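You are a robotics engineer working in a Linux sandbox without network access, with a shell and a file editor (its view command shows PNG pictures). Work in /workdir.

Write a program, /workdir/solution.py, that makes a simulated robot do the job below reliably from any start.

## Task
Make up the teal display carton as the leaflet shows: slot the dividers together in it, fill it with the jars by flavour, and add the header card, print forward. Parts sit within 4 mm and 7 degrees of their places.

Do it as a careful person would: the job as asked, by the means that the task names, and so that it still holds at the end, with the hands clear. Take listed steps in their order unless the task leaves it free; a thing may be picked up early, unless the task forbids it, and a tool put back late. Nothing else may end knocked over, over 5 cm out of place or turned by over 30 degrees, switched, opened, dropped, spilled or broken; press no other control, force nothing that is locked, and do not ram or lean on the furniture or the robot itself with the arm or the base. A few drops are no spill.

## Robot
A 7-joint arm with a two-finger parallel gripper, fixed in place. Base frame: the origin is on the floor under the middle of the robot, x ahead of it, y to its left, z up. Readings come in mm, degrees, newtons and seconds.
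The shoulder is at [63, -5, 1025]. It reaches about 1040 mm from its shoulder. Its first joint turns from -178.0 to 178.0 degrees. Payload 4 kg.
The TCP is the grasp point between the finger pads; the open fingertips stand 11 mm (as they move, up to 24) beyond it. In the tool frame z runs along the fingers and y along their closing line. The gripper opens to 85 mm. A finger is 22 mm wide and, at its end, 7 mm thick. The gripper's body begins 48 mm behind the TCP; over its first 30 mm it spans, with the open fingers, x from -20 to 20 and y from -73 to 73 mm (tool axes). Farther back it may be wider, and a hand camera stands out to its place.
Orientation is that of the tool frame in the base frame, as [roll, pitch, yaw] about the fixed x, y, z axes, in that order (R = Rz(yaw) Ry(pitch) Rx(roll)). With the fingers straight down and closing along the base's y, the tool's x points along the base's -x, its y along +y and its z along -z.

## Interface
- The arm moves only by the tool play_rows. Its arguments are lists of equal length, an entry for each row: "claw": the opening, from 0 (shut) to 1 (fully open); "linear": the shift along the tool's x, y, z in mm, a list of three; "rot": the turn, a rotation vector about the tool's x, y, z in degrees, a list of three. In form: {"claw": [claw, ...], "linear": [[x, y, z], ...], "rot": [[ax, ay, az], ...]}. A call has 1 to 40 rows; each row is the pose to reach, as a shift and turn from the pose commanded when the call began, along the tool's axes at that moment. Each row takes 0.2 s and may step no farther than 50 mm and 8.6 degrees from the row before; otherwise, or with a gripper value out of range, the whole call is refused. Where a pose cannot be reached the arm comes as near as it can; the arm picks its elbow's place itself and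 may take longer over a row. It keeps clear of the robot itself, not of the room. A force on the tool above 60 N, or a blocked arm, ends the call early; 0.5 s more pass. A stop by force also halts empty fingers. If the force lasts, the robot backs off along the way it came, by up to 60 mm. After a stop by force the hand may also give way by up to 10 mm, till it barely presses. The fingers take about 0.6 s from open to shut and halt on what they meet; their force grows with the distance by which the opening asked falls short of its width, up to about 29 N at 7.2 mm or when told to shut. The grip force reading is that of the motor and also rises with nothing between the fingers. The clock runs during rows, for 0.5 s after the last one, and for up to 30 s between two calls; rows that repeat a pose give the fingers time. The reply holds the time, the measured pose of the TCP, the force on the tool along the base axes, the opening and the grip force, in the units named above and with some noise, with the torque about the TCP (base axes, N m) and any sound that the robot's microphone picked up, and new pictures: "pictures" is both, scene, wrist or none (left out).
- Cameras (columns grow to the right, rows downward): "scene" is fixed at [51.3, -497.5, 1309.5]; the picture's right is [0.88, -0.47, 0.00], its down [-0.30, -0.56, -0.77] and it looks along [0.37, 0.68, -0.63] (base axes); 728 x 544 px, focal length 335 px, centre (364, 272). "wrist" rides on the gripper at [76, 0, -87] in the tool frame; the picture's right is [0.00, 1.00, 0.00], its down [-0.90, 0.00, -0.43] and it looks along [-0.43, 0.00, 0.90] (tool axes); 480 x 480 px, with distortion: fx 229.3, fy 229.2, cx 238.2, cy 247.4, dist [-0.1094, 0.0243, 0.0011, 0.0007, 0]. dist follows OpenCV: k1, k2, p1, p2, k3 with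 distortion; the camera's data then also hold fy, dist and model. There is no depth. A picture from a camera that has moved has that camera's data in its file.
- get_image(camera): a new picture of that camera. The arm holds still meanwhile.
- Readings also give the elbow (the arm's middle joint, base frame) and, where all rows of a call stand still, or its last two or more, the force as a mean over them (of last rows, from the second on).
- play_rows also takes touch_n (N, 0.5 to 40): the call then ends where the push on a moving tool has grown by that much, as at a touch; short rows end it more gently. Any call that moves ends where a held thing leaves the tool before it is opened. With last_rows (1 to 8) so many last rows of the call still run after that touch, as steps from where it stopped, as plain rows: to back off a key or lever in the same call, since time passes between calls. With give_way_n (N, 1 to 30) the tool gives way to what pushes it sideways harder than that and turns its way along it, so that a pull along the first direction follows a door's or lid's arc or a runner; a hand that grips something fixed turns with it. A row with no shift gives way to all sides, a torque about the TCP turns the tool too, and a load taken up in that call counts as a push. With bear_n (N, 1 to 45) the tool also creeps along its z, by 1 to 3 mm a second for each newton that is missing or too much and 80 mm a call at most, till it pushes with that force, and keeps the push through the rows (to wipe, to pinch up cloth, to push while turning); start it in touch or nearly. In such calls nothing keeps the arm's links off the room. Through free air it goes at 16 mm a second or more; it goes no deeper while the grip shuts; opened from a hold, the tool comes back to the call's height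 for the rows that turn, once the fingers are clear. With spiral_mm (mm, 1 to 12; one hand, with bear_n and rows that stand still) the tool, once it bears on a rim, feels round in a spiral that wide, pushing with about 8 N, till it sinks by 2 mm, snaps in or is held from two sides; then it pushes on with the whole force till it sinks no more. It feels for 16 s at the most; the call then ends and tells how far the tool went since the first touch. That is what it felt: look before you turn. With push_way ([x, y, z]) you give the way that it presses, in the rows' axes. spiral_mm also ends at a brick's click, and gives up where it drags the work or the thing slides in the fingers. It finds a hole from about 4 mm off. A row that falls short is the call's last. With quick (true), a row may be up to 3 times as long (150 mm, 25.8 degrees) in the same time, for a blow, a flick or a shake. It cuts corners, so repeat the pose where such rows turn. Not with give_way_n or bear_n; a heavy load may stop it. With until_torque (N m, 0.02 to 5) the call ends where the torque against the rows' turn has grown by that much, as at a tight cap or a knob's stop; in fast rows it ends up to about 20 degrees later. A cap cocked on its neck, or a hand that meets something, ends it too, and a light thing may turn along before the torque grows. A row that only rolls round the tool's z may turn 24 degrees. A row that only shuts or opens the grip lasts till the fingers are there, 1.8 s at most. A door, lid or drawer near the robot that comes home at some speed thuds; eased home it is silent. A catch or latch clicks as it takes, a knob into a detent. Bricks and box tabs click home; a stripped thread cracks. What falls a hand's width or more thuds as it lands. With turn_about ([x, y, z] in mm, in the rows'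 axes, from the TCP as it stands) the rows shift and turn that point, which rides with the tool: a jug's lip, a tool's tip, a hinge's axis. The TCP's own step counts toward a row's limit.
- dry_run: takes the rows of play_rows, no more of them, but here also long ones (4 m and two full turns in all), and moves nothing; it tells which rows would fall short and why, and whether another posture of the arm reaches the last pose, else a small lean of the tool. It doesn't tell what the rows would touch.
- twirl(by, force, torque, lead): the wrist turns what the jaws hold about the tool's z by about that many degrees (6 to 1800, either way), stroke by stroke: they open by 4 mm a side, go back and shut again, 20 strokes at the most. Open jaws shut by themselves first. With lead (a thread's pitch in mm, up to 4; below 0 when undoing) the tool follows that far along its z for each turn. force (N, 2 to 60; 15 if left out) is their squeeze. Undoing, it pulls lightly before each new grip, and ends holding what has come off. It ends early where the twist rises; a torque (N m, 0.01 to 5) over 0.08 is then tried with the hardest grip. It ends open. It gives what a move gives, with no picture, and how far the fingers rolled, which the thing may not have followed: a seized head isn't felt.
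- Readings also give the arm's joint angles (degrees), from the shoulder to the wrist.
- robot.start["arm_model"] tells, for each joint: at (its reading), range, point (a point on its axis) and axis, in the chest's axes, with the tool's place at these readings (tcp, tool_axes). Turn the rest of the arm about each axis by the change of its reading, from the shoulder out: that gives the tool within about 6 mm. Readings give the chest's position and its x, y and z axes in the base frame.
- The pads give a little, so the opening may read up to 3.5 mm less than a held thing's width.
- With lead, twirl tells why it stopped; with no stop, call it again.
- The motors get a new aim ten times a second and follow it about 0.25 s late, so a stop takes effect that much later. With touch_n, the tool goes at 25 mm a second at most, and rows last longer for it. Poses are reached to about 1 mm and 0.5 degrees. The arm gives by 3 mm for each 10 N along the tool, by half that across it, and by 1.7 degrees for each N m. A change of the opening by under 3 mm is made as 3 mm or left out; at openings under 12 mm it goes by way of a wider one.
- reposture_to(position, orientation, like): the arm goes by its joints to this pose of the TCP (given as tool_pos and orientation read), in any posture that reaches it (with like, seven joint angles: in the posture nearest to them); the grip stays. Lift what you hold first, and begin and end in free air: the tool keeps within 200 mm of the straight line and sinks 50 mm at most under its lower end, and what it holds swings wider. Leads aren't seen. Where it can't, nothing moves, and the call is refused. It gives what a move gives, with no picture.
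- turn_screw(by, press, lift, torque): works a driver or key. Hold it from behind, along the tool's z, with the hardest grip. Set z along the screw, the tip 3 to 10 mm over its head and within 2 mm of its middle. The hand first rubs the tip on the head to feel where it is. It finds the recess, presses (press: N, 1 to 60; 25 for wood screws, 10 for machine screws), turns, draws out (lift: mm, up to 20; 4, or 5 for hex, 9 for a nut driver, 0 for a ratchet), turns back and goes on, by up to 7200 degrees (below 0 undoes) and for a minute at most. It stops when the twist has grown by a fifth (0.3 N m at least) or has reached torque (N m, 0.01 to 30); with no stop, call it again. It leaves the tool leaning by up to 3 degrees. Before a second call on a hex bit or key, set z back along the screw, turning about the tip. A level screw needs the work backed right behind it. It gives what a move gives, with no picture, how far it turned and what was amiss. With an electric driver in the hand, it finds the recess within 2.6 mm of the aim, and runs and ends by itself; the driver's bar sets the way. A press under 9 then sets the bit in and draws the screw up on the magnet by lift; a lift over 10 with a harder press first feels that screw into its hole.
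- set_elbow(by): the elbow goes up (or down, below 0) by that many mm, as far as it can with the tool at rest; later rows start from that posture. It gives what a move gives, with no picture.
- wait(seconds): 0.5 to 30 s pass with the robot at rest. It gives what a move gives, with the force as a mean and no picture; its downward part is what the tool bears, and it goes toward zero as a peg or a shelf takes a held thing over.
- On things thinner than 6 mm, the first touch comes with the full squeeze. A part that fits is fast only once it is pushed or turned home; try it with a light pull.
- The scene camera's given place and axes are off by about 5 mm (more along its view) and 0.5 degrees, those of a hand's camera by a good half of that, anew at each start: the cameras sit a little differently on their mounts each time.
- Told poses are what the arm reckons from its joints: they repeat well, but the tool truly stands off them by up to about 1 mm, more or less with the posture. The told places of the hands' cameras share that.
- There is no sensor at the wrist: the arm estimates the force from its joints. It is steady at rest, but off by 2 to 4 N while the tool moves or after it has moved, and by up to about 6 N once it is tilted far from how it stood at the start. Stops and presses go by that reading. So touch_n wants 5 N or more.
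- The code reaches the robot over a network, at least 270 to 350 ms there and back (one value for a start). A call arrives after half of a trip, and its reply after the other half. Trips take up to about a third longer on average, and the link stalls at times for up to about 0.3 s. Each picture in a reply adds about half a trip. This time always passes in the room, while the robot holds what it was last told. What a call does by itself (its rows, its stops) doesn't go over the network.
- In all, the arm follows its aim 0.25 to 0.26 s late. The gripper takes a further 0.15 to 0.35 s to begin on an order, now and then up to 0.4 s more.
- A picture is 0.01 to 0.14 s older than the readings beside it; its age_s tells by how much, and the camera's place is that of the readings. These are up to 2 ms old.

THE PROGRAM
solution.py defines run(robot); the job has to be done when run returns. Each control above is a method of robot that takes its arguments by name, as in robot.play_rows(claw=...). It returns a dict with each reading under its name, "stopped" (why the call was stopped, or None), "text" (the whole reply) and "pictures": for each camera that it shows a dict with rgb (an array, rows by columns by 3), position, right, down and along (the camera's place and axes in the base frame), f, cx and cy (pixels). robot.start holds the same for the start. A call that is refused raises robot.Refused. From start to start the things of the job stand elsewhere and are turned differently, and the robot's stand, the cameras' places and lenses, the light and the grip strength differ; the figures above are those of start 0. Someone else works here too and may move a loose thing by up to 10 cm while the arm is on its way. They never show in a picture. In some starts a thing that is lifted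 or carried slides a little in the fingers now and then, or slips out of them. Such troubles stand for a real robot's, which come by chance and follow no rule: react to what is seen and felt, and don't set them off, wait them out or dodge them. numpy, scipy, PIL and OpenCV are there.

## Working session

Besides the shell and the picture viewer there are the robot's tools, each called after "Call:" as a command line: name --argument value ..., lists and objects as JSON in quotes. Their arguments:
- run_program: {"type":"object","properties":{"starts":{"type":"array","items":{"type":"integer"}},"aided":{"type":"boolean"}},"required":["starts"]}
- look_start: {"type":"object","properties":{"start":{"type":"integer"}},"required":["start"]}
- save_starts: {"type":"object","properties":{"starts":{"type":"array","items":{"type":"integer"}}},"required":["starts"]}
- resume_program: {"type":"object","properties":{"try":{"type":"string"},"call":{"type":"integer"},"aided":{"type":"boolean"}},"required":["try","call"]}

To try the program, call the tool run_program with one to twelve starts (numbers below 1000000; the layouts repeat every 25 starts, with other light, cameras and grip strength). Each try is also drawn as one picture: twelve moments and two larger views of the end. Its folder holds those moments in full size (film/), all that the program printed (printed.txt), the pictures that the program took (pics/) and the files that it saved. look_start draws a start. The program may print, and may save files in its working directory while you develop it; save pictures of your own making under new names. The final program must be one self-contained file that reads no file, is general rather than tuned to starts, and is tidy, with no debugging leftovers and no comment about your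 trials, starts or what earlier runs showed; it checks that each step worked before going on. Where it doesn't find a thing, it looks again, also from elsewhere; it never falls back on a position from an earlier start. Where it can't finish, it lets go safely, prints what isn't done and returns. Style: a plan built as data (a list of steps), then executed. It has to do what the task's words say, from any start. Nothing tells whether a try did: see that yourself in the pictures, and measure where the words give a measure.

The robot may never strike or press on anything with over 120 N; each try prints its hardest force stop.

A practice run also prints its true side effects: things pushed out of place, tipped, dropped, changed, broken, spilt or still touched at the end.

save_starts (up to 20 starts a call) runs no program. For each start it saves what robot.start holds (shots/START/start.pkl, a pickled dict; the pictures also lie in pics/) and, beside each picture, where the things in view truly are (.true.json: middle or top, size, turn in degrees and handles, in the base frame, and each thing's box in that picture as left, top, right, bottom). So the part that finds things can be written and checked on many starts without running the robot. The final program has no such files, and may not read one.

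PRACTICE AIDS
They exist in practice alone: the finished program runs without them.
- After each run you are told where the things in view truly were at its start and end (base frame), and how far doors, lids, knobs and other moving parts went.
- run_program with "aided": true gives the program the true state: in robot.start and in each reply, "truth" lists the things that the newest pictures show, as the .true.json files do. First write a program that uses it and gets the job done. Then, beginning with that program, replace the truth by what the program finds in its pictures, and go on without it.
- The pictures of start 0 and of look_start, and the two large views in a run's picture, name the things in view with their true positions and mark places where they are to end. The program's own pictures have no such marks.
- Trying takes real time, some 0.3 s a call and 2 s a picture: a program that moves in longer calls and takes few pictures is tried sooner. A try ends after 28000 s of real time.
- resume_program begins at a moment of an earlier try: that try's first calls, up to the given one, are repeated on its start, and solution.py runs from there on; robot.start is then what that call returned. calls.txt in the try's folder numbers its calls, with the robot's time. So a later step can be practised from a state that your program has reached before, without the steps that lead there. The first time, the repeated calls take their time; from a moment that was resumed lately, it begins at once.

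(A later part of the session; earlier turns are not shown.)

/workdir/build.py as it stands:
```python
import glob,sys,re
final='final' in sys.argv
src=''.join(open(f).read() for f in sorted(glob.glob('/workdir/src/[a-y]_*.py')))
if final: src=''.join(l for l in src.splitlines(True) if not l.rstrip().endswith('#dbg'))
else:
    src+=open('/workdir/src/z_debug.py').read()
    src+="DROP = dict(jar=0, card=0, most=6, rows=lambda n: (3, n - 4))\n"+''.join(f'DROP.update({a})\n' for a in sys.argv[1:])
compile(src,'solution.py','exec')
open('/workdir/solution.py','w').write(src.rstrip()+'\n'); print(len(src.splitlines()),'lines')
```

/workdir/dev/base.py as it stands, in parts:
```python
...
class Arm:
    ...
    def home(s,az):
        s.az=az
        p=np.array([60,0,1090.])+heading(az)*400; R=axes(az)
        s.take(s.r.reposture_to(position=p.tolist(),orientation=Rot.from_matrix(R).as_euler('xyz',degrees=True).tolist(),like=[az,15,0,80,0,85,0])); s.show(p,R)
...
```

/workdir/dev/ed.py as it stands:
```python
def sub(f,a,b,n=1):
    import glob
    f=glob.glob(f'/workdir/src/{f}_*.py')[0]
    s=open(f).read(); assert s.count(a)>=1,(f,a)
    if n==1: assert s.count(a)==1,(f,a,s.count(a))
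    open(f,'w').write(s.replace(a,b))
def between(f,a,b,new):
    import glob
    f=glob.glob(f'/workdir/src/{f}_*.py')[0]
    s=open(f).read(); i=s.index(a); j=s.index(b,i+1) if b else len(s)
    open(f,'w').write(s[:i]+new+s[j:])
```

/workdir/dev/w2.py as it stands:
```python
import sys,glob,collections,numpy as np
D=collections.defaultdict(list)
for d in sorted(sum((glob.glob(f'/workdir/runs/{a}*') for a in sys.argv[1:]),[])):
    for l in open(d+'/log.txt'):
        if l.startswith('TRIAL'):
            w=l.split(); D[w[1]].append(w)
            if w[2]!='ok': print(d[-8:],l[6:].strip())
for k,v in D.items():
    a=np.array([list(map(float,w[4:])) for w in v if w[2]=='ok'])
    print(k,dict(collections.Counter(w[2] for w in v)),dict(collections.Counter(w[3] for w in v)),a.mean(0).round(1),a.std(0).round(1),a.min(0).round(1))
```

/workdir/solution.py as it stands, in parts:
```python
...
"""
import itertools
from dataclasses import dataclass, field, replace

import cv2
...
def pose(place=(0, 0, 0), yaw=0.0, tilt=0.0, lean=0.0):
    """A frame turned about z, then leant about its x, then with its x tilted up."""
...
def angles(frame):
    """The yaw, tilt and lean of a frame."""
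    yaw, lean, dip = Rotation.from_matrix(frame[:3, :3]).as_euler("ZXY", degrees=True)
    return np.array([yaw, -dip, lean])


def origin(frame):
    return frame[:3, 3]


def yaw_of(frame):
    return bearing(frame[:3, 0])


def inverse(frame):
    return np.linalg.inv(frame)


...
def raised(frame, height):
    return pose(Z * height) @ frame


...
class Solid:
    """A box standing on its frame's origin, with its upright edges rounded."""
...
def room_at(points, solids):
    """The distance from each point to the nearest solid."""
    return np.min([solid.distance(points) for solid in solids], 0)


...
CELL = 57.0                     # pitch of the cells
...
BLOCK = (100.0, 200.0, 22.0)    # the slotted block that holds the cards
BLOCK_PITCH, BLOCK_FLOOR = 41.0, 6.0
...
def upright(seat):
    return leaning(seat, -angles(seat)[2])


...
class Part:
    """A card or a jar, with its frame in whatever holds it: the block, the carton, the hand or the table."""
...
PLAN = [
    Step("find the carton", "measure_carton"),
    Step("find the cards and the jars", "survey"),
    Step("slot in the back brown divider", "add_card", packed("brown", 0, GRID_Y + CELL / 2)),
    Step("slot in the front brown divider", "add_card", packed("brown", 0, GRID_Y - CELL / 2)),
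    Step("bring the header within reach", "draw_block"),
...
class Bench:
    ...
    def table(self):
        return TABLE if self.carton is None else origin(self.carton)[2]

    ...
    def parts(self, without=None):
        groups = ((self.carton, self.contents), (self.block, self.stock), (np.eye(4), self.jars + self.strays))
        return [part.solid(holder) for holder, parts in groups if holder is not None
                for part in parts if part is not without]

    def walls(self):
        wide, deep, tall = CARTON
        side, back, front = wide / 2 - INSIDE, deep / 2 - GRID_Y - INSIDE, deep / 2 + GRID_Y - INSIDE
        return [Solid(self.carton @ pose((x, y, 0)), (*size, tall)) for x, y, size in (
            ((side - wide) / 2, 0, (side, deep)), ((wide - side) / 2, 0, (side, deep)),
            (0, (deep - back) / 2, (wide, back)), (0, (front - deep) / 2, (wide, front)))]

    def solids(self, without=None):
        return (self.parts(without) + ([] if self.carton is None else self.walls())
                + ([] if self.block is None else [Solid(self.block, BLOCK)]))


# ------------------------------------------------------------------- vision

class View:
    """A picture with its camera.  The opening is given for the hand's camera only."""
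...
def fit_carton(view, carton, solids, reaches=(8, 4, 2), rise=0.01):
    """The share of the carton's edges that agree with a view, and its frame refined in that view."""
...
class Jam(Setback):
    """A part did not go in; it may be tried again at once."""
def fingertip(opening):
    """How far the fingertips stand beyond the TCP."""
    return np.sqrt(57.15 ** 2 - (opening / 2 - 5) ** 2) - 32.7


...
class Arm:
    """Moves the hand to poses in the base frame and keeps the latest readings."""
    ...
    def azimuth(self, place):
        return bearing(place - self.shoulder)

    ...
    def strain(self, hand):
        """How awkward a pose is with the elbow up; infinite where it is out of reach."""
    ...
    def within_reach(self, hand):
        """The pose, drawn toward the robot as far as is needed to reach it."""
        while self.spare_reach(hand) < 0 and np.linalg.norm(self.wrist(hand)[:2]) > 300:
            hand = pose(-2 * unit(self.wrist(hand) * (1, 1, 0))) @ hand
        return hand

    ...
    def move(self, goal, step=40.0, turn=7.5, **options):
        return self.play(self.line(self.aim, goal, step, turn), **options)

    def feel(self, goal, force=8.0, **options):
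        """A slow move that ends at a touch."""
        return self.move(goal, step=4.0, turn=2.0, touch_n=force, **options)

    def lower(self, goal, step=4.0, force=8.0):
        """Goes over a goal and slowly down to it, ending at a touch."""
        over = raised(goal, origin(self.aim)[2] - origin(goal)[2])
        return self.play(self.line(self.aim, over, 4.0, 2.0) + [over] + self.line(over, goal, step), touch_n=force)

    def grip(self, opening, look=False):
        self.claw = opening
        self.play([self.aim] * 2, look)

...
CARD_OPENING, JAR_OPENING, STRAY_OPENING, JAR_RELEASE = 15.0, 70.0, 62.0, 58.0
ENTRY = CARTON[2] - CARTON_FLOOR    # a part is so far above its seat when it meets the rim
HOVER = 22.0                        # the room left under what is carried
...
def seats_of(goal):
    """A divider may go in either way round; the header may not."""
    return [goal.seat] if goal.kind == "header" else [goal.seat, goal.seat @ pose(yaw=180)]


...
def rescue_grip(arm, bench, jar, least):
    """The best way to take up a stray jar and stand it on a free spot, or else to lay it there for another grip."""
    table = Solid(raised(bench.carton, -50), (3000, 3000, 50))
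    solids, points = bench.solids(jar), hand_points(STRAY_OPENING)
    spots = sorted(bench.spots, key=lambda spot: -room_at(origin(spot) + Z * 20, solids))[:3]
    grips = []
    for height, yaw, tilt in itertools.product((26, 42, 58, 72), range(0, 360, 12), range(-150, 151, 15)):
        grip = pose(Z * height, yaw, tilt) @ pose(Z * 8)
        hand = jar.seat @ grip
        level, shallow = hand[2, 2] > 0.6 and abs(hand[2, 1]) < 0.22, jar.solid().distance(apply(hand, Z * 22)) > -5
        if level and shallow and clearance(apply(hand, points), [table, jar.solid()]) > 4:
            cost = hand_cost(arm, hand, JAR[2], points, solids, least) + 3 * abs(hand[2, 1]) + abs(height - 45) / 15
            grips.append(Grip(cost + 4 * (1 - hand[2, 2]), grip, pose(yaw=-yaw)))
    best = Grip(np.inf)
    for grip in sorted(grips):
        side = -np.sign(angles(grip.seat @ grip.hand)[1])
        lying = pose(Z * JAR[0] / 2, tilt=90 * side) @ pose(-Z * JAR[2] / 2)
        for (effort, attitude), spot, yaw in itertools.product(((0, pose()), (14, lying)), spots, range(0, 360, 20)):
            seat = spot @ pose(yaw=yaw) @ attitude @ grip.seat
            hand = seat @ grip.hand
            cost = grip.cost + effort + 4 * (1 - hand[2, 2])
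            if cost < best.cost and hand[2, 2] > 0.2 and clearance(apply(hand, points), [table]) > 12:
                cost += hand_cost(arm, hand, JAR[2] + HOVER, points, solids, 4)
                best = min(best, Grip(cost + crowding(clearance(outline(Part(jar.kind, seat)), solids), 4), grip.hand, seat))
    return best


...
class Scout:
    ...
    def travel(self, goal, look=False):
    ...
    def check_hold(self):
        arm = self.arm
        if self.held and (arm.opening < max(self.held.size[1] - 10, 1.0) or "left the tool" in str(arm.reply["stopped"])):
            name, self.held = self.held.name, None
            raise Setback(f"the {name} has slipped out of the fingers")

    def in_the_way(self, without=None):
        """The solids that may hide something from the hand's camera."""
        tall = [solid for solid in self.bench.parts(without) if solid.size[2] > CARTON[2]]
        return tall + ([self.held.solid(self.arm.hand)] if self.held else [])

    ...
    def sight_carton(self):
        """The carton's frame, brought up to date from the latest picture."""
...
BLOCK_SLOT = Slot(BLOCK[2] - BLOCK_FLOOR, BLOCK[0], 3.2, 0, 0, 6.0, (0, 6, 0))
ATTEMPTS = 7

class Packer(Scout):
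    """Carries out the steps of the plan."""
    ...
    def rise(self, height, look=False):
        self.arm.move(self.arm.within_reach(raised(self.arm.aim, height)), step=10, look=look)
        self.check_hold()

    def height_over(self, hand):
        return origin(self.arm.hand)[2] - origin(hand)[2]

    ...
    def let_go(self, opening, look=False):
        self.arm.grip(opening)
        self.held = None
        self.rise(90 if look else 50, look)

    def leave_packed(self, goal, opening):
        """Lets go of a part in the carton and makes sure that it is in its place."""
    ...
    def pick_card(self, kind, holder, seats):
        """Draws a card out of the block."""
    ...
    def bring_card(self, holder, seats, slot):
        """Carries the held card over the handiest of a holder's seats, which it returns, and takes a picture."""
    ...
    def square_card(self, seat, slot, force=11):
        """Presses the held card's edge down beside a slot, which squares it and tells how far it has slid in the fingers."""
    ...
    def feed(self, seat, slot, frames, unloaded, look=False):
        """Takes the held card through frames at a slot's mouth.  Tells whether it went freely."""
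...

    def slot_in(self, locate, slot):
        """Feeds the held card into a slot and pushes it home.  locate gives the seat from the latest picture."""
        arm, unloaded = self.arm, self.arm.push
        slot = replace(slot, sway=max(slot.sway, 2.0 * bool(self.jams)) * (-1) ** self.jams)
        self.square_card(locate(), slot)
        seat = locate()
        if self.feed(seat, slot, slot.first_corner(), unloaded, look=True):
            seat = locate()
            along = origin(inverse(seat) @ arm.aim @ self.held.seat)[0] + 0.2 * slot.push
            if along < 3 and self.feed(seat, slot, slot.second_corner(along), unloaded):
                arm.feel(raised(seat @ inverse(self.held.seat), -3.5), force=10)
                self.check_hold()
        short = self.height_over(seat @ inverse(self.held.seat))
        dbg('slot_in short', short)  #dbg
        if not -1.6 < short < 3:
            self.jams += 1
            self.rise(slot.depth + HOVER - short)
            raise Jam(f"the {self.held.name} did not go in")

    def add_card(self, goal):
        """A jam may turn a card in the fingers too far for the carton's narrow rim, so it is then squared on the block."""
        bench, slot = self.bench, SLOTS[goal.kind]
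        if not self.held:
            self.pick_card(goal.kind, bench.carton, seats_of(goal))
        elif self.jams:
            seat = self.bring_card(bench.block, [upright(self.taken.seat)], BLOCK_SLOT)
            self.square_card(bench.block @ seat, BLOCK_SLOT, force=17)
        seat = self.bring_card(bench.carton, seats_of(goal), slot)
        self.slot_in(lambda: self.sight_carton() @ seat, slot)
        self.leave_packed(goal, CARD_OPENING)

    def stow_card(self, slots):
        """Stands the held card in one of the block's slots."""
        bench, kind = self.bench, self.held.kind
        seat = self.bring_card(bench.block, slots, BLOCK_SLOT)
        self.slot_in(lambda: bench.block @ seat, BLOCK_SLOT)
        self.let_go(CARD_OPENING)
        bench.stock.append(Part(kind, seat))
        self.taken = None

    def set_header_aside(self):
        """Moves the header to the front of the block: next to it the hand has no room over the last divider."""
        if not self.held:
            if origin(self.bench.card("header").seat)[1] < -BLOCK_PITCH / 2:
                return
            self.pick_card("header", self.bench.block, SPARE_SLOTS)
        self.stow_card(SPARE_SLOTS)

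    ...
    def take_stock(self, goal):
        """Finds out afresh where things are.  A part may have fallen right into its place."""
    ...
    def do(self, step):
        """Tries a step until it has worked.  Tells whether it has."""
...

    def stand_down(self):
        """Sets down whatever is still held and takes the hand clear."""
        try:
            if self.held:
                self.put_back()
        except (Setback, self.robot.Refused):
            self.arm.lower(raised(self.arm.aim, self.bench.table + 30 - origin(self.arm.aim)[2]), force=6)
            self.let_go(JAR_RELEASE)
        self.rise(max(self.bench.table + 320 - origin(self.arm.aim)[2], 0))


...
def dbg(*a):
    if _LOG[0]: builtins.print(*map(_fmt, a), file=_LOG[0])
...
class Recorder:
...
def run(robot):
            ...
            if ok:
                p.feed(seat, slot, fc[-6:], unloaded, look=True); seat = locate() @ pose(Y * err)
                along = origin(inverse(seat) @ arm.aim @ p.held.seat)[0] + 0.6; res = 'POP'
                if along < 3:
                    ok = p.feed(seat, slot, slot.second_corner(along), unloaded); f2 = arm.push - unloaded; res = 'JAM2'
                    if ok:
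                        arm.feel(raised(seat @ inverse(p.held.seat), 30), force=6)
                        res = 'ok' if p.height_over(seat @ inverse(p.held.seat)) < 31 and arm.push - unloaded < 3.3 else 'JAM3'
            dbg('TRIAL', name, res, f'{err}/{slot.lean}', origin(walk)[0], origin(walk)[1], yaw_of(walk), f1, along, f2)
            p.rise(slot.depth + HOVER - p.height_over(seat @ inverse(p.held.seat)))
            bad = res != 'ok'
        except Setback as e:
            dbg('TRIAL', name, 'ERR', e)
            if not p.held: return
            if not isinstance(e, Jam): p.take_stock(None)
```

```bash
cd /workdir/dev; cat > exp5.py <<'EOF'

@dataclass
class Slot2(Slot):
    flat_in: bool = True
    count: int = 129
    lean: float = 0
    creep: float = 1.0
    def frame(self, along, first, second, lean=0):
        (across, height), (yaw, cant) = np.add(first, second) / 2, np.degrees(np.subtract(second, first) / self.span)
        return pose((along, across, height), yaw, cant, lean)
    def swaying(self, count, a, b):
        return list(zip(self.sway * np.sin(np.arange(count) * np.pi / 4), np.linspace(a, b, count)))
    def first_corner(self):
        if self.flat_in:
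            return ([self.frame(8, (0, z), (0, z + 12)) for z in (4, 0, -4, -8)]
                    + [self.frame(x, (y, -8), (y, 4)) for y, x in self.swaying(41, 7, 1)]
                    + [self.frame(along, (0, -6), (0, 4)) for along in np.linspace(1, -5, 7)])
        return ([self.frame(self.lead, (y, z), (y, z + 11)) for y, z in self.swaying(65, 2.2, -1.8)]
                + [self.frame(along, (0, -6), (0, 4)) for along in np.linspace(self.lead, -self.push, 7)])
    def second_corner(self, along):
        return ([self.frame(along + (z - 2.5) * self.creep / 4, (0, -6), (y, z), self.lean) for y, z in self.swaying(self.count, 2.5, -1.5)]
                + [self.frame(along - self.creep + 0.8, (0, z), (0, z)) for z in (-6, -7.5, -9)])

VARS = {'Hfine': dict(sway=1.7), 'Hlean': dict(sway=1.7, count=65, lean=6), 'V65': dict(sway=1.7, lead=0.7, flat_in=False, count=65)}

def lifts_carton(p):
    arm, bench = p.arm, p.bench
    p.rise(15, look=True)
    stayed, lifted = (fit_carton(arm.view, raised(bench.carton, h), p.in_the_way(), rise=r) for h, r in ((0, 0.01), (11, 4)))
    dbg('LIFT', stayed.share, lifted.share, origin(lifted.frame)[2] - bench.table)
    return lifted.share > stayed.share and origin(lifted.frame)[2] - bench.table > 4

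def press_home(p, seat, grip):
    arm = p.arm
    arm.feel(raised(arm.aim, -15))
    p.let_go(CARD_OPENING)
    arm.grip(0.0)
    for along in (-57, 57, -57):
        hand = seat @ pose((along, 0, ENTRY), *angles(grip)[:2]) @ pose(Z * fingertip(0))
        p.travel(raised(hand, 60))
        arm.lower(raised(hand, -3), force=12)
        dbg('PRESS', p.height_over(hand), angles(grip))
    p.rise(90)

def run(robot):
    robot = Recorder(robot)
    robot.save = lambda *a: None
    p = Packer(robot); arm, bench = p.arm, p.bench
    p.do(PLAN[0]); p.do(PLAN[1])
    for k in range(3):
        try:
            p.pick_card('brown', bench.carton, seats_of(PLAN[2].part)); break
        except Setback: p.take_stock(None)
    bad = False; home = origin(bench.carton)
    for k, (err, row, name) in enumerate(itertools.product((0, 0.7, -0.7, 0), (2, 3), VARS)):
        goal = PLAN[row].part
        slot = replace(Slot2(ENTRY, 174, 2.4, 1, 3, 3.3, (0, -4.5, 0)), **VARS[name])
        try:
            if bad:
                seat = p.bring_card(bench.block, [upright(p.taken.seat)], BLOCK_SLOT); p.square_card(bench.block @ seat, BLOCK_SLOT, force=17)
            bad = True
            local = p.bring_card(bench.carton, seats_of(goal), slot); locate = lambda: p.sight_carton() @ local
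            unloaded = arm.push
            p.square_card(locate(), slot); seat = locate() @ pose(Y * err)
            slot.lean = min((slot.lean, -slot.lean), key=lambda l: arm.strain(raised(seat, ENTRY) @ pose(lean=l) @ inverse(p.held.seat)))
            ok = p.feed(seat, slot, slot.first_corner(), unloaded, look=True); f1 = arm.push - unloaded
            old = seat; seat = locate() @ pose(Y * err)
            walk = inverse(old) @ seat; res = 'JAM1'; along = f2 = 0
            if ok:
                along = origin(inverse(seat) @ arm.aim @ p.held.seat)[0]; res = 'POP'
                if along < 2.2:
                    ok = p.feed(seat, slot, slot.second_corner(along), unloaded); f2 = arm.push - unloaded; res = 'JAM2'
                    if ok:
                        arm.feel(raised(arm.aim, -10), force=6)
                        res = 'ok' if p.height_over(seat @ inverse(p.held.seat)) < 32 and arm.push - unloaded < 3.3 else 'JAM3'
            dbg('TRIAL', name, res, f'{err}/{slot.lean}', origin(walk)[0], origin(walk)[1], yaw_of(walk), f1, along, f2)
            if res == 'ok' and np.linalg.norm(home - origin(bench.carton)) > 8:
                shift = home - origin(bench.carton)
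                arm.move(pose(shift) @ arm.aim, step=2); bench.carton = pose(shift) @ bench.carton
            if res in ('ok', 'JAM3') and lifts_carton(p):
                dbg('TRIAL', name, 'WEDGE', '-')
                return press_home(p, bench.carton @ local, inverse(p.held.seat))
            p.rise(slot.depth + HOVER - p.height_over(seat @ inverse(p.held.seat)))
            bad = res not in ('ok', 'POP')
        except Setback as e:
            dbg('TRIAL', name, 'ERR', e)
            if not p.held or 'reach' in str(e): return
            if not isinstance(e, Jam): p.take_stock(None)
EOF
cd ..; python3 build.py; cat dev/exp5.py >> solution.py
```

```text
1834 lines
```

Call:
run_program --starts '[107,110,121,124]' --aided true

```text
start 107: the program ran to its end; ended at 926 s after 197 calls; force stops 0; side effects: none; picture: runs/024_start107/film.png
truly, at the start (base frame, mm): display carton middle [716.0, -69.0, 767.0], turned 179.0 degrees; brown divider strip middle [619.0, 152.0, 771.0], turned -91.0 degrees; white divider strip middle [701.0, 151.0, 771.0], turned -91.0 degrees; brown divider strip middle [660.0, 152.0, 771.0], turned -91.0 degrees; white divider strip middle [742.0, 151.0, 771.0], turned -91.0 degrees; header card middle [781.0, 150.0, 821.0], turned -91.0 degrees; orange trial jar middle [592.0, 331.0, 782.0], turned 126.0 degrees; orange trial jar middle [505.0, -43.0, 782.0], turned 93.0 degrees; orange trial jar middle [630.0, -210.0, 782.0], turned 15.0 degrees; lemon trial jar middle [507.0, 45.0, 782.0], turned -23.0 degrees; lemon trial jar middle [527.0, -241.0, 782.0], turned 102.0 degrees; lemon trial jar middle [760.0, -222.0, 782.0], turned 10.0 degrees; guava trial jar middle [549.0, 161.0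, 782.0], turned 13.0 degrees; guava trial jar middle [452.0, -116.0, 782.0], turned 105.0 degrees; guava trial jar middle [443.0, -208.0, 782.0], turned 176.0 degrees; slotted block middle [704.0, 151.0, 751.0], turned -91.0 degrees
truly, at the end (base frame, mm): display carton middle [724.0, -66.0, 767.0], turned 176.0 degrees; brown divider strip middle [622.0, 45.0, 785.0], turned -169.0 degrees; white divider strip middle [701.0, 151.0, 771.0], turned -91.0 degrees; brown divider strip middle [660.0, 152.0, 771.0], turned -91.0 degrees; white divider strip middle [742.0, 151.0, 771.0], turned -91.0 degrees; header card middle [780.0, 150.0, 821.0], turned -91.0 degrees; orange trial jar middle [592.0, 331.0, 782.0], turned 126.0 degrees; orange trial jar middle [505.0, -43.0, 782.0], turned 93.0 degrees; orange trial jar middle [630.0, -210.0, 782.0], turned 15.0 degrees; lemon trial jar middle [507.0, 45.0, 782.0], turned -23.0 degrees; lemon trial jar middle [527.0, -241.0, 782.0], turned 102.0 degrees; lemon trial jar middle [760.0, -222.0, 782.0], turned 10.0 degrees; guava trial jar middle [549.0, 161.0, 782.0], turned 13.0 degrees; guava trial jar middle [452.0, -116.0, 782.0], turned 105.0 degrees; guava trial jar middle [443.0, -208.0, 782.0], turned 176.0 degrees; slotted block middle [704.0, 151.0, 751.0], turned -91.0 degrees

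start 110: the program ran to its end; ended at 1306 s after 279 calls; force stops 0; side effects: dm long0 is still touched; picture: runs/024_start110/film.png
truly, at the start (base frame, mm): display carton middle [604.0, -209.0, 767.0], turned 142.0 degrees; brown divider strip middle [764.0, 81.0, 771.0], turned -160.0 degrees; white divider strip middle [791.0, 3.0, 771.0], turned -160.0 degrees; brown divider strip middle [777.0, 42.0, 771.0], turned -160.0 degrees; white divider strip middle [805.0, -35.0, 771.0], turned -160.0 degrees; header card middle [818.0, -72.0, 821.0], turned -160.0 degrees; orange trial jar middle [619.0, 161.0, 782.0], turned -122.0 degrees; orange trial jar middle [483.0, -50.0, 782.0], turned 53.0 degrees; orange trial jar middle [475.0, -348.0, 782.0], turned 113.0 degrees; lemon trial jar middle [517.0, 14.0, 782.0], turned -42.0 degrees; lemon trial jar middle [403.0, -242.0, 782.0], turned 179.0 degrees; lemon trial jar middle [579.0, -393.0, 782.0], turned 137.0 degrees; guava trial jar middle [575.0, 84.0, 782.0], turned -36.0 degrees; guava trial jar middle [409.0, -114.0, 782.0], turned -52.0 degrees; guava trial jar middle [323.0, -130.0, 782.0], turned 139.0 degrees
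truly, at the end (base frame, mm): display carton middle [608.0, -214.0, 767.0], turned 132.0 degrees; brown divider strip middle [632.0, -191.0, 841.0], turned 132.0 degrees; white divider strip middle [792.0, 3.0, 771.0], turned -161.0 degrees; brown divider strip middle [778.0, 41.0, 771.0], turned -161.0 degrees; white divider strip middle [806.0, -36.0, 771.0], turned -161.0 degrees; header card middle [818.0, -71.0, 821.0], turned -161.0 degrees; orange trial jar middle [619.0, 161.0, 782.0], turned -122.0 degrees; orange trial jar middle [483.0, -50.0, 782.0], turned 53.0 degrees; orange trial jar middle [475.0, -348.0, 782.0], turned 113.0 degrees; lemon trial jar middle [517.0, 14.0, 782.0], turned -42.0 degrees; lemon trial jar middle [403.0, -242.0, 782.0], turned 179.0 degrees; lemon trial jar middle [579.0, -393.0, 782.0], turned 137.0 degrees; guava trial jar middle [575.0, 84.0, 782.0], turned -36.0 degrees; guava trial jar middle [409.0, -114.0, 782.0], turned -52.0 degrees; guava trial jar middle [323.0, -130.0, 782.0], turned 139.0 degrees; drink mix display leaflet middle [875.0, -309.0, 873.0], turned -130.0 degrees

start 121: the program ran to its end; ended at 1233 s after 266 calls; force stops 0; side effects: dm long0 is still touched; picture: runs/024_start121/film.png
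truly, at the start (base frame, mm): display carton middle [585.0, -176.0, 767.0], turned -138.0 degrees; brown divider strip middle [703.0, 105.0, 771.0], turned -149.0 degrees; white divider strip middle [744.0, 34.0, 771.0], turned -149.0 degrees; brown divider strip middle [724.0, 69.0, 771.0], turned -149.0 degrees; white divider strip middle [765.0, -1.0, 771.0], turned -149.0 degrees; header card middle [785.0, -35.0, 821.0], turned -149.0 degrees; orange trial jar middle [633.0, 175.0, 782.0], turned -57.0 degrees; orange trial jar middle [466.0, -27.0, 782.0], turned -159.0 degrees; orange trial jar middle [442.0, -281.0, 782.0], turned 102.0 degrees; lemon trial jar middle [543.0, 23.0, 782.0], turned -41.0 degrees; lemon trial jar middle [389.0, -187.0, 782.0], turned -68.0 degrees; lemon trial jar middle [503.0, -351.0, 782.0], turned 103.0 degrees; guava trial jar middle [509.0, 110.0, 782.0], turned 159.0 degrees; guava trial jar middle [423.0, -99.0, 782.0], turned -111.0 degrees; guava trial jar middle [280.0, -183.0, 782.0], turned 54.0 degrees
truly, at the end (base frame, mm): display carton middle [591.0, -172.0, 767.0], turned -145.0 degrees; brown divider strip middle [572.0, -146.0, 841.0], turned -145.0 degrees; white divider strip middle [744.0, 34.0, 771.0], turned -149.0 degrees; brown divider strip middle [724.0, 69.0, 771.0], turned -149.0 degrees; white divider strip middle [765.0, -1.0, 771.0], turned -149.0 degrees; header card middle [785.0, -35.0, 821.0], turned -149.0 degrees; orange trial jar middle [633.0, 175.0, 782.0], turned -57.0 degrees; orange trial jar middle [466.0, -27.0, 782.0], turned -159.0 degrees; orange trial jar middle [442.0, -281.0, 782.0], turned 102.0 degrees; lemon trial jar middle [543.0, 23.0, 782.0], turned -41.0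 degrees; lemon trial jar middle [389.0, -187.0, 782.0], turned -68.0 degrees; lemon trial jar middle [503.0, -351.0, 782.0], turned 103.0 degrees; guava trial jar middle [509.0, 110.0, 782.0], turned 159.0 degrees; guava trial jar middle [423.0, -99.0, 782.0], turned -111.0 degrees; guava trial jar middle [280.0, -183.0, 782.0], turned 54.0 degrees; drink mix display leaflet middle [814.0, -257.0, 873.0], turned -134.0 degrees

start 124: the program ran to its end; ended at 998 s after 203 calls; force stops 0; side effects: dm long0 is still touched; picture: runs/024_start124/film.png
truly, at the start (base frame, mm): display carton middle [560.0, -170.0, 767.0], turned -48.0 degrees; brown divider strip middle [711.0, 53.0, 771.0], turned -157.0 degrees; white divider strip middle [743.0, -22.0, 771.0], turned -157.0 degrees; brown divider strip middle [727.0, 15.0, 771.0], turned -157.0 degrees; white divider strip middle [760.0, -60.0, 771.0], turned -157.0 degrees; header card middle [775.0, -96.0, 821.0], turned -157.0 degrees; orange trial jar middle [679.0, 144.0, 782.0], turned -10.0 degrees; orange trial jar middle [442.0, -81.0, 782.0], turned -49.0 degrees; orange trial jar middle [421.0, -352.0, 782.0], turned -17.0 degrees; lemon trial jar middle [489.0, -20.0, 782.0], turned 164.0 degrees; lemon trial jar middle [408.0, -247.0, 782.0], turned 39.0 degrees; lemon trial jar middle [513.0, -418.0, 782.0], turned -54.0 degrees; guava trial jar middle [584.0, 83.0, 782.0], turned -11.0 degrees; guava trial jar middle [382.0, -139.0, 782.0], turned -56.0 degrees; guava trial jar middle [325.0, -207.0, 782.0], turned -24.0 degrees
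truly, at the end (base frame, mm): display carton middle [574.0, -180.0, 767.0], turned -46.0 degrees; brown divider strip middle [550.0, -203.0, 838.0], turned 133.0 degrees; white divider strip middle [744.0, -22.0, 771.0], turned -157.0 degrees; brown divider strip middle [728.0, 16.0, 771.0], turned -157.0 degrees; white divider strip middle [760.0, -60.0, 771.0], turned -157.0 degrees; header card middle [775.0, -95.0, 821.0], turned -157.0 degrees; orange trial jar middle [679.0, 144.0, 782.0], turned -10.0 degrees; orange trial jar middle [442.0, -81.0, 782.0], turned -49.0 degrees; orange trial jar middle [421.0, -352.0, 782.0], turned -17.0 degrees; lemon trial jar middle [489.0, -20.0, 782.0], turned 164.0 degrees; lemon trial jar middle [408.0, -247.0, 782.0], turned 39.0 degrees; lemon trial jar middle [513.0, -418.0, 782.0], turned -54.0 degrees; guava trial jar middle [584.0, 83.0, 782.0], turned -11.0 degrees; guava trial jar middle [382.0, -139.0, 782.0], turned -56.0 degrees; guava trial jar middle [325.0, -207.0, 782.0], turned -24.0 degrees; slotted block middle [745.0, -25.0, 751.0], turned -157.0 degrees
```

```bash
cd /workdir/dev; python3 w2.py 024; grep -h -E "PRESS" ../runs/024*/log.txt;  grep -h -E "LIFT" ../runs/024*/log.txt | awk '{printf "%s/%s/%s ", $2,$3,$4}'
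```

```text
start107 Hlean POP 0.7/6 -10.11 1.57 0.67 -0.50 5.14 0
start107 Hlean POP -0.7/6 -8.48 1.24 0.50 0.10 3.62 0
start107 Hlean JAM2 -0.7/-6 -3.67 -0.59 -0.31 -0.30 -1.19 4.20
start107 V65 ERR the brown card has slipped out of the fingers
start110 Hfine POP 0.7/0 -9.43 -2.06 -1.04 -1.40 4.53 0
start110 Hlean JAM2 0.7/-6 -4.09 0.20 -0.61 0.20 -0.90 3.90
start110 Hlean JAM2 0/-6 -4.09 0.35 -0.59 -1.20 -0.82 5.60
start121 Hlean POP 0/6 -8.70 -0.50 -1.63 -1.50 3.72 0
start121 Hlean POP 0.7/6 -8.91 1.21 -2.08 -0.10 4.01 0
start121 V65 POP 0.7/0 -6.66 -0.01 -1.50 -0.90 3.76 0
start121 V65 POP 0/0 -6.56 1.46 -0.17 -1.10 3.66 0
start124 Hlean JAM2 0/-6 -4.62 -0.68 -0.07 -0.20 -0.40 4.60
start124 Hfine JAM2 0/0 -3.19 0.06 0.29 -1.30 -1.62 4.00
start124 Hlean JAM2 0/-6 -3.98 0.22 0.48 -1.40 -0.95 4.70
start124 V65 JAM2 0/0 -2.18 0.09 0.04 -0.40 -0.58 5.00
start124 Hfine POP 0.7/0 -9.20 -0.75 -0.48 -0.60 4.41 0
start124 V65 JAM2 0.7/0 -2.01 0.88 0.07 -0.50 -0.78 4.20
start124 V65 JAM1 0.7/0 -2.49 2.07 -0.50 3.70 0 0
start124 V65 JAM2 -0.7/0 -2.21 -0.08 0.00 -1.10 -0.71 4.90
start124 Hfine JAM2 -0.7/0 -3.70 0.13 0.53 -0.70 -1.18 3.90
start124 Hlean JAM2 -0.7/-6 -3.06 -0.41 0.46 -0.20 -1.74 5.00
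start124 V65 ERR the place for the brown card is out of reach
Hfine {'ok': 24, 'POP': 2, 'JAM2': 2} {'0/0': 12, '0.7/0': 8, '-0.7/0': 8} [-3.7 -0.1 -0.1 -0.7 -1.2  0.2] [1.  0.6 0.3 0.9 0.9 0.8] [-7.2 -1.2 -0.7 -2.2 -2.5 -1.6]
Hlean {'ok': 18, 'POP': 4, 'JAM2': 6} {'0/6': 6, '0.7/6': 4, '-0.7/6': 3, '-0.7/-6': 5, '0/-6': 6, '0.7/-6': 4} [-3.6 -0.  -0.1 -0.7 -1.3 -0.1] [0.6 0.5 0.3 0.7 0.6 0.7] [-4.8 -0.9 -0.8 -2.  -2.2 -1.5]
V65 {'ok': 20, 'ERR': 2, 'POP': 2, 'JAM2': 3, 'JAM1': 1} {'0/0': 12, '0.7/0': 8, '-0.7/0': 6, 'the': 2} [-1.7  0.1 -0.1 -0.3 -1.3  0.1] [0.6 0.5 0.2 0.7 0.6 0.7] [-2.6 -0.7 -0.4 -1.5 -2.2 -1.1]
0.93/0.93/0.25 0.92/0.92/0.08 0.92/0.92/0.08 0.92/0.63/7.24 0.91/0.60/7.19 0.92/0.62/7.28 0.91/0.63/9.00 0.90/0.92/0.26 0.90/0.60/7.32 0.85/0.60/7.71 0.91/0.61/7.36 0.89/0.88/0.12 0.95/0.95/0.16 0.93/0.60/7.38 0.90/0.40/9.55 0.89/0.97/0.55 0.88/0.97/0.57 0.91/0.58/6.54 0.71/0.59/6.94 0.74/0.60/6.84 0.90/0.96/0.55 0.94/0.95/0.47 0.95/0.95/0.27 0.71/0.60/6.92 0.88/0.41/9.58 0.96/0.39/9.41 0.95/0.40/9.46 0.84/0.57/6.71 0.77/0.58/6.72 0.78/0.60/6.70 0.82/0.97/0.63 0.95/0.97/0.48 0.91/0.97/0.50 0.88/0.60/6.62 0.73/0.58/6.75 0.92/0.49/9.27 0.94/0.52/8.14 0.82/0.48/9.08 0.98/0.51/6.27 1.00/0.52/6.25 0.83/0.56/9.72 0.90/0.63/4.84 0.89/0.68/1.59 0.98/0.52/6.24 0.86/0.43/9.07 0.82/0.42/9.21 0.91/0.44/9.07 0.99/0.53/6.23 1.00/0.51/6.14 0.99/0.54/6.16 0.86/0.44/9.01 0.78/0.43/9.32 1.00/0.56/6.14 0.98/0.57/6.26 0.92/0.53/6.37 0.98/0.64/5.89 0.86/0.40/9.46 0.80/0.38/9.43 0.95/0.58/6.32 0.92/0.59/6.31 0.93/0.64/5.57 0.95/0.61/6.08 
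```

```bash
cd /workdir; cp -r src src_v4; cd dev; cat > p1.py <<'EOF'
from ed import *
between('g','@dataclass\nclass Slot','ATTEMPTS = 7','''@dataclass
class Slot:
    """How a card is fed into a slot, one corner after the other."""
    depth: float
    span: float     # between the two corners
    sway: float     # each corner sways sideways so far as it advances, until it catches
    entry: tuple    # the first corner advances between these two places, given as (along, height),
    push: float     # and is then pushed so far against its end of the slot, to make room for the second
    snag: float     # a corner that is pushed up with this force has stayed on the rim
    flat: tuple     # a place beside the slot that bears the whole card

    def frame(self, along, first, second):
        """The card's frame from the slot's mouth, with each corner given as (across, height)."""
        (across, height), (yaw, cant) = np.add(first, second) / 2, np.degrees(np.subtract(second, first) / self.span)
        return pose((along, across, height), yaw, cant)

    def swaying(self, start, end, swings):
        count = 8 * swings + 1 if self.sway else 5
        return zip(self.sway * np.sin(np.arange(count) * np.pi / 4), np.linspace(start, end, count))

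    def first_corner(self):
        start, end = self.entry
        return ([self.frame(start[0], (0, z), (0, z + 11)) for z in np.arange(6, start[1], -3)]
                + [self.frame(x, (y, z), (y, z + 11)) for y, (x, z) in self.swaying(start, end, 8)]
                + [self.frame(x, (0, -6), (0, 5)) for x in np.linspace(end[0], -self.push, 7)])

    def second_corner(self, along):
        """It sinks slowly, for a corner that presses on the rim drags the light carton along as it sways."""
        sinking = self.swaying((along, 3), (along - self.push / 5, -2.7), 22)
        return ([self.frame(x, (0, -6), (y, z)) for y, (x, z) in sinking]
                + [self.frame(along, (0, z), (0, z)) for z in (-6, -7.5, -9)])


SLOTS = {"brown": Slot(ENTRY, 174, 2.2, ((7.5, -7), (0.5, -7)), 5, 3.3, (0, -4.5, 0)),
         "white": Slot(ENTRY, 164, 0.0, ((4, 2.5), (4, -3.5)), 3, 3.3, (9, 8, 0)),
         "header": Slot(ENTRY, 160, 3.2, ((6, 2.5), (6, -3.5)), 3, 5.0, (0, -4, 0))}
BLOCK_SLOT = Slot(BLOCK[2] - BLOCK_FLOOR, BLOCK[0], 3.2, ((0, 2.5), (0, -3.5)), 0, 6.0, (0, 6, 0))
''')
between('g','    def slot_in(self','    def set_header_aside','''    def slot_in(self, locate, slot):
        """Feeds the held card into a slot.  Tells whether it went home.  locate gives the seat from the latest picture."""
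        arm, unloaded = self.arm, self.arm.push
        slot = replace(slot, sway=max(slot.sway, 2.0 * bool(self.jams)) * (-1) ** self.jams)
        self.square_card(locate(), slot)
        seat = locate()
        if self.feed(seat, slot, slot.first_corner(), unloaded, look=True):
            seat = locate()
            along = origin(inverse(seat) @ arm.aim @ self.held.seat)[0]
            dbg('along', along)  #dbg
            if along < 2.2 and self.feed(seat, slot, slot.second_corner(along), unloaded):
                arm.feel(raised(seat @ inverse(self.held.seat), -3.5), force=10)
                self.check_hold()
        dbg('slot_in short', self.held.kind, self.height_over(seat @ inverse(self.held.seat)))  #dbg
        return -1.6 < self.height_over(seat @ inverse(self.held.seat)) < 3

    def back_out(self, seat, slot):
        self.jams += 1
        self.rise(slot.depth + HOVER - self.height_over(seat @ inverse(self.held.seat)))
        raise Jam(f"the {self.held.name} did not go in")

    def wedged(self):
        """Whether the carton comes along when the held divider is lifted a little.  If so, it is set down again."""
        self.rise(15, look=True)
        view, carton = self.arm.view, self.bench.carton
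        stayed, lifted = fit_carton(view, carton, self.in_the_way()), fit_carton(view, raised(carton, 11), self.in_the_way(), rise=4)
        dbg('wedged', stayed.share, lifted.share, origin(lifted.frame)[2] - self.bench.table)  #dbg
        if lifted < stayed or origin(lifted.frame)[2] < self.bench.table + 4:
            return False
        self.arm.feel(raised(self.arm.aim, -15))
        return True

    def press_home(self, seat):
        """Lets go of a divider that is wedged in the carton and presses its ends down with shut fingers."""
        arm, (yaw, tilt, _) = self.arm, angles(inverse(self.held.seat))
        self.let_go(CARD_OPENING)
        arm.grip(0.0)
        for along in (-CELL, CELL, -CELL):
            hand = seat @ pose((along, 0, ENTRY), yaw, tilt) @ pose(Z * fingertip(0))
            self.travel(raised(hand, ENTRY + 10))
            arm.lower(arm.within_reach(raised(hand, -3)), force=12)

    def add_card(self, goal):
        """A jam may turn a card in the fingers too far for the carton's narrow rim, so it is then squared on the block."""
        bench, slot = self.bench, SLOTS[goal.kind]
        if not self.held:
            self.pick_card(goal.kind, bench.carton, seats_of(goal))
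        elif self.jams:
            seat = self.bring_card(bench.block, [upright(self.taken.seat)], BLOCK_SLOT)
            self.square_card(bench.block @ seat, BLOCK_SLOT, force=17)
        seat = self.bring_card(bench.carton, seats_of(goal), slot)
        if not self.slot_in(lambda: self.sight_carton() @ seat, slot):
            if goal.kind == "header" or not self.wedged():
                self.back_out(bench.carton @ seat, slot)
            self.press_home(bench.carton @ seat)
        self.leave_packed(goal, CARD_OPENING)

    def stow_card(self, slots):
        """Stands the held card in one of the block's slots."""
        bench, kind = self.bench, self.held.kind
        seat = self.bring_card(bench.block, slots, BLOCK_SLOT)
        if not self.slot_in(lambda: bench.block @ seat, BLOCK_SLOT):
            self.back_out(bench.block @ seat, BLOCK_SLOT)
        self.let_go(CARD_OPENING)
        bench.stock.append(Part(kind, seat))
        self.taken = None

''')
between('g','    def stand_down(self','def run(robot)','''    def lay_down(self):
        """Lets go of the held part as low as it can over the freest spot on the table."""
        arm, bench = self.arm, self.bench
        spot = origin(bench.free_spots()[0])
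        with suppress(Setback):
            self.travel(arm.within_reach(pose(spot + Z * 270, arm.azimuth(spot))))
        arm.lower(raised(arm.aim, bench.table + 30 - origin(arm.aim)[2]), force=6)
        self.let_go(JAR_RELEASE)

    def stand_down(self):
        """Sets down whatever is still held and takes the hand clear."""
        for set_down in (self.put_back, self.put_back, self.lay_down):
            with suppress(Setback, self.robot.Refused):
                if self.held:
                    set_down()
        self.rise(max(self.bench.table + 320 - origin(self.arm.aim)[2], 0))


''')
sub('a','import itertools\n','import itertools\nfrom contextlib import suppress\n')
sub('b','''    def solids(self, without=None):
        return (self.parts(without) + ([] if self.carton is None else self.walls())
                + ([] if self.block is None else [Solid(self.block, BLOCK)]))
''','''    def solids(self, without=None):
        return (self.parts(without) + ([] if self.carton is None else self.walls())
                + ([] if self.block is None else [Solid(self.block, BLOCK)]))

    def free_spots(self, without=None):
        """The spots, those with the most room around them first."""
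        return sorted(self.spots, key=lambda spot: -room_at(origin(spot) + Z * 20, self.solids(without)))
''')
sub('e','''    spots = sorted(bench.spots, key=lambda spot: -room_at(origin(spot) + Z * 20, solids))[:3]
    grips = []
''','''    spots, grips = bench.free_spots(jar)[:3], []
''')
EOF
python3 p1.py; cat > exp6.py <<'EOF'

def run(robot):
    robot = Recorder(robot)
    p = Packer(robot); arm, bench = p.arm, p.bench
    feel = Arm.feel; cants = iter((5, -6, 6, -5, 0, 0, 0, 0, 0, 0, 0, 0))
    def canted(s, goal, force=8.0, **o):
        if force == 10 and p.held and p.held.kind != 'header':
            c = next(cants); goal = goal @ p.held.seat @ pose(tilt=c) @ inverse(p.held.seat)
            feel(s, raised(goal, 40))
        return feel(s, goal, force, **o)
    Arm.feel = canted
    list(itertools.dropwhile(p.do, PLAN[:8]))
    p.stand_down()
EOF
cd ..; python3 build.py; cat dev/exp6.py >> solution.py
```

```text
1876 lines
```

Call:
run_program --starts '[110,124,0]' --aided true

```text
start 110: the program ran to its end; ended at 585 s after 142 calls; force stops 0; side effects: none; picture: runs/025_start110/film.png
truly, at the start (base frame, mm): display carton middle [604.0, -209.0, 767.0], turned 142.0 degrees; brown divider strip middle [764.0, 81.0, 771.0], turned -160.0 degrees; white divider strip middle [791.0, 3.0, 771.0], turned -160.0 degrees; brown divider strip middle [777.0, 42.0, 771.0], turned -160.0 degrees; white divider strip middle [805.0, -35.0, 771.0], turned -160.0 degrees; header card middle [818.0, -72.0, 821.0], turned -160.0 degrees; orange trial jar middle [619.0, 161.0, 782.0], turned -122.0 degrees; orange trial jar middle [483.0, -50.0, 782.0], turned 53.0 degrees; orange trial jar middle [475.0, -348.0, 782.0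], turned 113.0 degrees; lemon trial jar middle [517.0, 14.0, 782.0], turned -42.0 degrees; lemon trial jar middle [403.0, -242.0, 782.0], turned 179.0 degrees; lemon trial jar middle [579.0, -393.0, 782.0], turned 137.0 degrees; guava trial jar middle [575.0, 84.0, 782.0], turned -36.0 degrees; guava trial jar middle [409.0, -114.0, 782.0], turned -52.0 degrees; guava trial jar middle [323.0, -130.0, 782.0], turned 139.0 degrees
truly, at the end (base frame, mm): display carton middle [620.0, -204.0, 767.0], turned 143.0 degrees; brown divider strip middle [605.0, -224.0, 769.0], turned 143.0 degrees; white divider strip middle [645.0, -218.0, 769.0], turned -126.0 degrees; brown divider strip middle [639.0, -178.0, 769.0], turned 143.0 degrees; white divider strip middle [599.0, -184.0, 769.0], turned -127.0 degrees; header card middle [765.0, 82.0, 821.0], turned -161.0 degrees; orange trial jar middle [619.0, 161.0, 782.0], turned -122.0 degrees; orange trial jar middle [483.0, -50.0, 782.0], turned 53.0 degrees; orange trial jar middle [475.0, -348.0, 782.0], turned 113.0 degrees; lemon trial jar middle [517.0, 14.0, 782.0], turned -42.0 degrees; lemon trial jar middle [403.0, -242.0, 782.0], turned 179.0 degrees; lemon trial jar middle [579.0, -393.0, 782.0], turned 137.0 degrees; guava trial jar middle [575.0, 84.0, 782.0], turned -36.0 degrees; guava trial jar middle [409.0, -114.0, 782.0], turned -52.0 degrees; guava trial jar middle [323.0, -130.0, 782.0], turned 139.0 degrees; drink mix display leaflet middle [875.0, -309.0, 873.0], turned -130.0 degrees
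Could not slot in the right white divider: the white card did not go in

start 124: the program ran to its end; ended at 590 s after 147 calls; force stops 0; side effects: none; picture: runs/025_start124/film.png
truly, at the start (base frame, mm): display carton middle [560.0, -170.0, 767.0], turned -48.0 degrees; brown divider strip middle [711.0, 53.0, 771.0], turned -157.0 degrees; white divider strip middle [743.0, -22.0, 771.0], turned -157.0 degrees; brown divider strip middle [727.0, 15.0, 771.0], turned -157.0 degrees; white divider strip middle [760.0, -60.0, 771.0], turned -157.0 degrees; header card middle [775.0, -96.0, 821.0], turned -157.0 degrees; orange trial jar middle [679.0, 144.0, 782.0], turned -10.0 degrees; orange trial jar middle [442.0, -81.0, 782.0], turned -49.0 degrees; orange trial jar middle [421.0, -352.0, 782.0], turned -17.0 degrees; lemon trial jar middle [489.0, -20.0, 782.0], turned 164.0 degrees; lemon trial jar middle [408.0, -247.0, 782.0], turned 39.0 degrees; lemon trial jar middle [513.0, -418.0, 782.0], turned -54.0 degrees; guava trial jar middle [584.0, 83.0, 782.0], turned -11.0 degrees; guava trial jar middle [382.0, -139.0, 782.0], turned -56.0 degrees; guava trial jar middle [325.0, -207.0, 782.0], turned -24.0 degrees
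truly, at the end (base frame, mm): display carton middle [579.0, -194.0, 767.0], turned -48.0 degrees; brown divider strip middle [597.0, -177.0, 769.0], turned 132.0 degrees; white divider strip middle [557.0, -175.0, 769.0], turned -138.0 degrees; brown divider strip middle [555.0, -215.0, 769.0], turned 132.0 degrees; white divider strip middle [595.0, -217.0, 769.0], turned -137.0 degrees; header card middle [712.0, 54.0, 821.0], turned -157.0 degrees; orange trial jar middle [679.0, 144.0, 782.0], turned -10.0 degrees; orange trial jar middle [442.0, -81.0, 782.0], turned -49.0 degrees; orange trial jar middle [421.0, -352.0, 782.0], turned -17.0 degrees; lemon trial jar middle [489.0, -20.0, 782.0], turned 164.0 degrees; lemon trial jar middle [408.0, -247.0, 782.0], turned 39.0 degrees; lemon trial jar middle [513.0, -418.0, 782.0], turned -54.0 degrees; guava trial jar middle [584.0, 83.0, 782.0], turned -11.0 degrees; guava trial jar middle [382.0, -139.0, 782.0], turned -56.0 degrees; guava trial jar middle [325.0, -207.0, 782.0], turned -24.0 degrees; drink mix display leaflet middle [839.0, -333.0, 873.0], turned -120.0 degrees
Could not slot in the back brown divider: the brown card did not go in
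Could not slot in the front brown divider: the brown card did not go in

start 0: the program ran to its end; ended at 771 s after 177 calls; force stops 0; side effects: none; picture: runs/025_start0/film.png
truly, at the start (base frame, mm): display carton middle [611.0, -192.0, 767.0], turned -135.0 degrees; brown divider strip middle [736.0, -29.0, 771.0], turned -136.0 degrees; white divider strip middle [793.0, -88.0, 771.0], turned -136.0 degrees; brown divider strip middle [765.0, -58.0, 771.0], turned -136.0 degrees; white divider strip middle [821.0, -118.0, 771.0], turned -136.0 degrees; header card middle [848.0, -146.0, 821.0], turned -136.0 degrees; orange trial jar middle [736.0, 63.0, 782.0], turned -147.0 degrees; orange trial jar middle [502.0, -54.0, 782.0], turned -55.0 degrees; orange trial jar middle [488.0, -331.0, 782.0], turned -27.0 degrees; lemon trial jar middle [567.0, -6.0, 782.0], turned -37.0 degrees; lemon trial jar middle [448.0, -249.0, 782.0], turned -74.0 degrees; lemon trial jar middle [577.0, -376.0, 782.0], turned -14.0 degrees; guava trial jar middle [649.0, 27.0, 782.0], turned -29.0 degrees; guava trial jar middle [454.0, -118.0, 782.0], turned 138.0 degrees; guava trial jar middle [331.0, -239.0, 782.0], turned -50.0 degrees
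truly, at the end (base frame, mm): display carton middle [617.0, -181.0, 767.0], turned -135.0 degrees; brown divider strip middle [634.0, -199.0, 769.0], turned -135.0 degrees; white divider strip middle [635.0, -158.0, 769.0], turned 134.0 degrees; brown divider strip middle [594.0, -158.0, 769.0], turned -135.0 degrees; white divider strip middle [594.0, -198.0, 769.0], turned 134.0 degrees; header card middle [753.0, -67.0, 821.0], turned -136.0 degrees; orange trial jar middle [736.0, 63.0, 782.0], turned -147.0 degrees; orange trial jar middle [502.0, -54.0, 782.0], turned -55.0 degrees; orange trial jar middle [488.0, -331.0, 782.0], turned -27.0 degrees; lemon trial jar middle [567.0, -6.0, 782.0], turned -37.0 degrees; lemon trial jar middle [448.0, -249.0, 782.0], turned -74.0 degrees; lemon trial jar middle [577.0, -376.0, 782.0], turned -14.0 degrees; guava trial jar middle [649.0, 27.0, 782.0], turned -29.0 degrees; guava trial jar middle [454.0, -118.0, 782.0], turned 138.0 degrees; guava trial jar middle [331.0, -239.0, 782.0], turned -50.0 degrees; slotted block middle [793.0, -93.0, 751.0], turned -136.0 degrees
Could not slot in the back brown divider: the brown card did not go in
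Could not slot in the front brown divider: the hand did not get where it should
Could not slot in the left white divider: the white card did not go in
Could not set the header aside to make room for the hand: the header card did not go in
```

```bash
cd /workdir/runs; for d in 025*; do echo $d; grep -E "^(along|fed|slot_in|wedged|PRINT|=====)" $d/log.txt | tr '\n' ';' | sed 's/=====/\n/g'; echo; done
```

```text
025_start0

 find the carton;
 find the cards and the jars;
 slot in the back brown divider;fed -0.50;along -1.00;fed 0.40;slot_in short brown 8.00;wedged 0.75 0.39 13.03;PRINT Could not slot in the back brown divider: the brown card did not go in;fed -1.60;along -1.32;fed -0.60;slot_in short brown 29.20;wedged 0.30 0.71 14.32;
 slot in the front brown divider;fed -0.10;along -1.15;fed 0.20;slot_in short brown 26.40;wedged 0.35 0.85 16.29;PRINT Could not slot in the front brown divider: the hand did not get where it should;
 bring the header within reach;
 slot in the left white divider;fed -0.80;along -1.48;fed -1.20;slot_in short white 28.40;wedged 0.97 0.27 7.57;PRINT Could not slot in the left white divider: the white card did not go in;fed 0.70;along -2.42;fed 2.00;slot_in short white -0.10;
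 set the header aside to make room for the hand;fed 3.30;along 0.04;fed 13.30;slot_in short header 15.20;PRINT Could not set the header aside to make room for the hand: the header card did not go in;fed 0.10;along -0.05;fed -1.50;slot_in short header 0.50;
 slot in the right white divider;fed -2.20;along -2.07;fed -0.20;slot_in short white -0.20;
025_start110

 find the carton;
 find the cards and the jars;
 slot in the back brown divider;fed 0.80;along -0.22;fed 0.00;slot_in short brown -0.20;
 slot in the front brown divider;fed 0.40;along -0.40;fed 0.60;slot_in short brown 28.10;wedged 0.21 0.91 14.14;
 bring the header within reach;
 slot in the left white divider;fed -0.50;along -1.44;fed -1.70;slot_in short white 24.20;wedged 0.49 0.76 13.22;
 set the header aside to make room for the hand;fed 0.70;along -0.08;fed 0.40;slot_in short header 0.00;
 slot in the right white divider;fed 0.60;along -1.01;fed 0.10;slot_in short white 28.20;wedged 0.97 0.65 7.25;PRINT Could not slot in the right white divider: the white card did not go in;fed -0.60;along 0.23;fed 1.40;slot_in short white -0.10;
025_start124

 find the carton;
 find the cards and the jars;
 slot in the back brown divider;fed -0.40;along 5.49;slot_in short brown 48.90;wedged 0.93 0.92 0.37;PRINT Could not slot in the back brown divider: the brown card did not go in;fed 0.70;along -0.36;fed 0.70;slot_in short brown 21.30;wedged 0.38 0.87 16.41;
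 slot in the front brown divider;fed 0.20;along 4.36;slot_in short brown 48.80;wedged 0.92 0.59 7.00;PRINT Could not slot in the front brown divider: the brown card did not go in;fed 0.70;along -1.18;fed 0.10;slot_in short brown 28.60;wedged 0.31 0.85 15.19;
 bring the header within reach;
 slot in the left white divider;fed -0.40;along -0.59;fed -0.10;slot_in short white -0.30;
 set the header aside to make room for the hand;fed 0.30;along -0.13;fed 2.00;slot_in short header -0.10;
 slot in the right white divider;fed 0.40;along -0.64;fed 0.00;slot_in short white 1.90;
```

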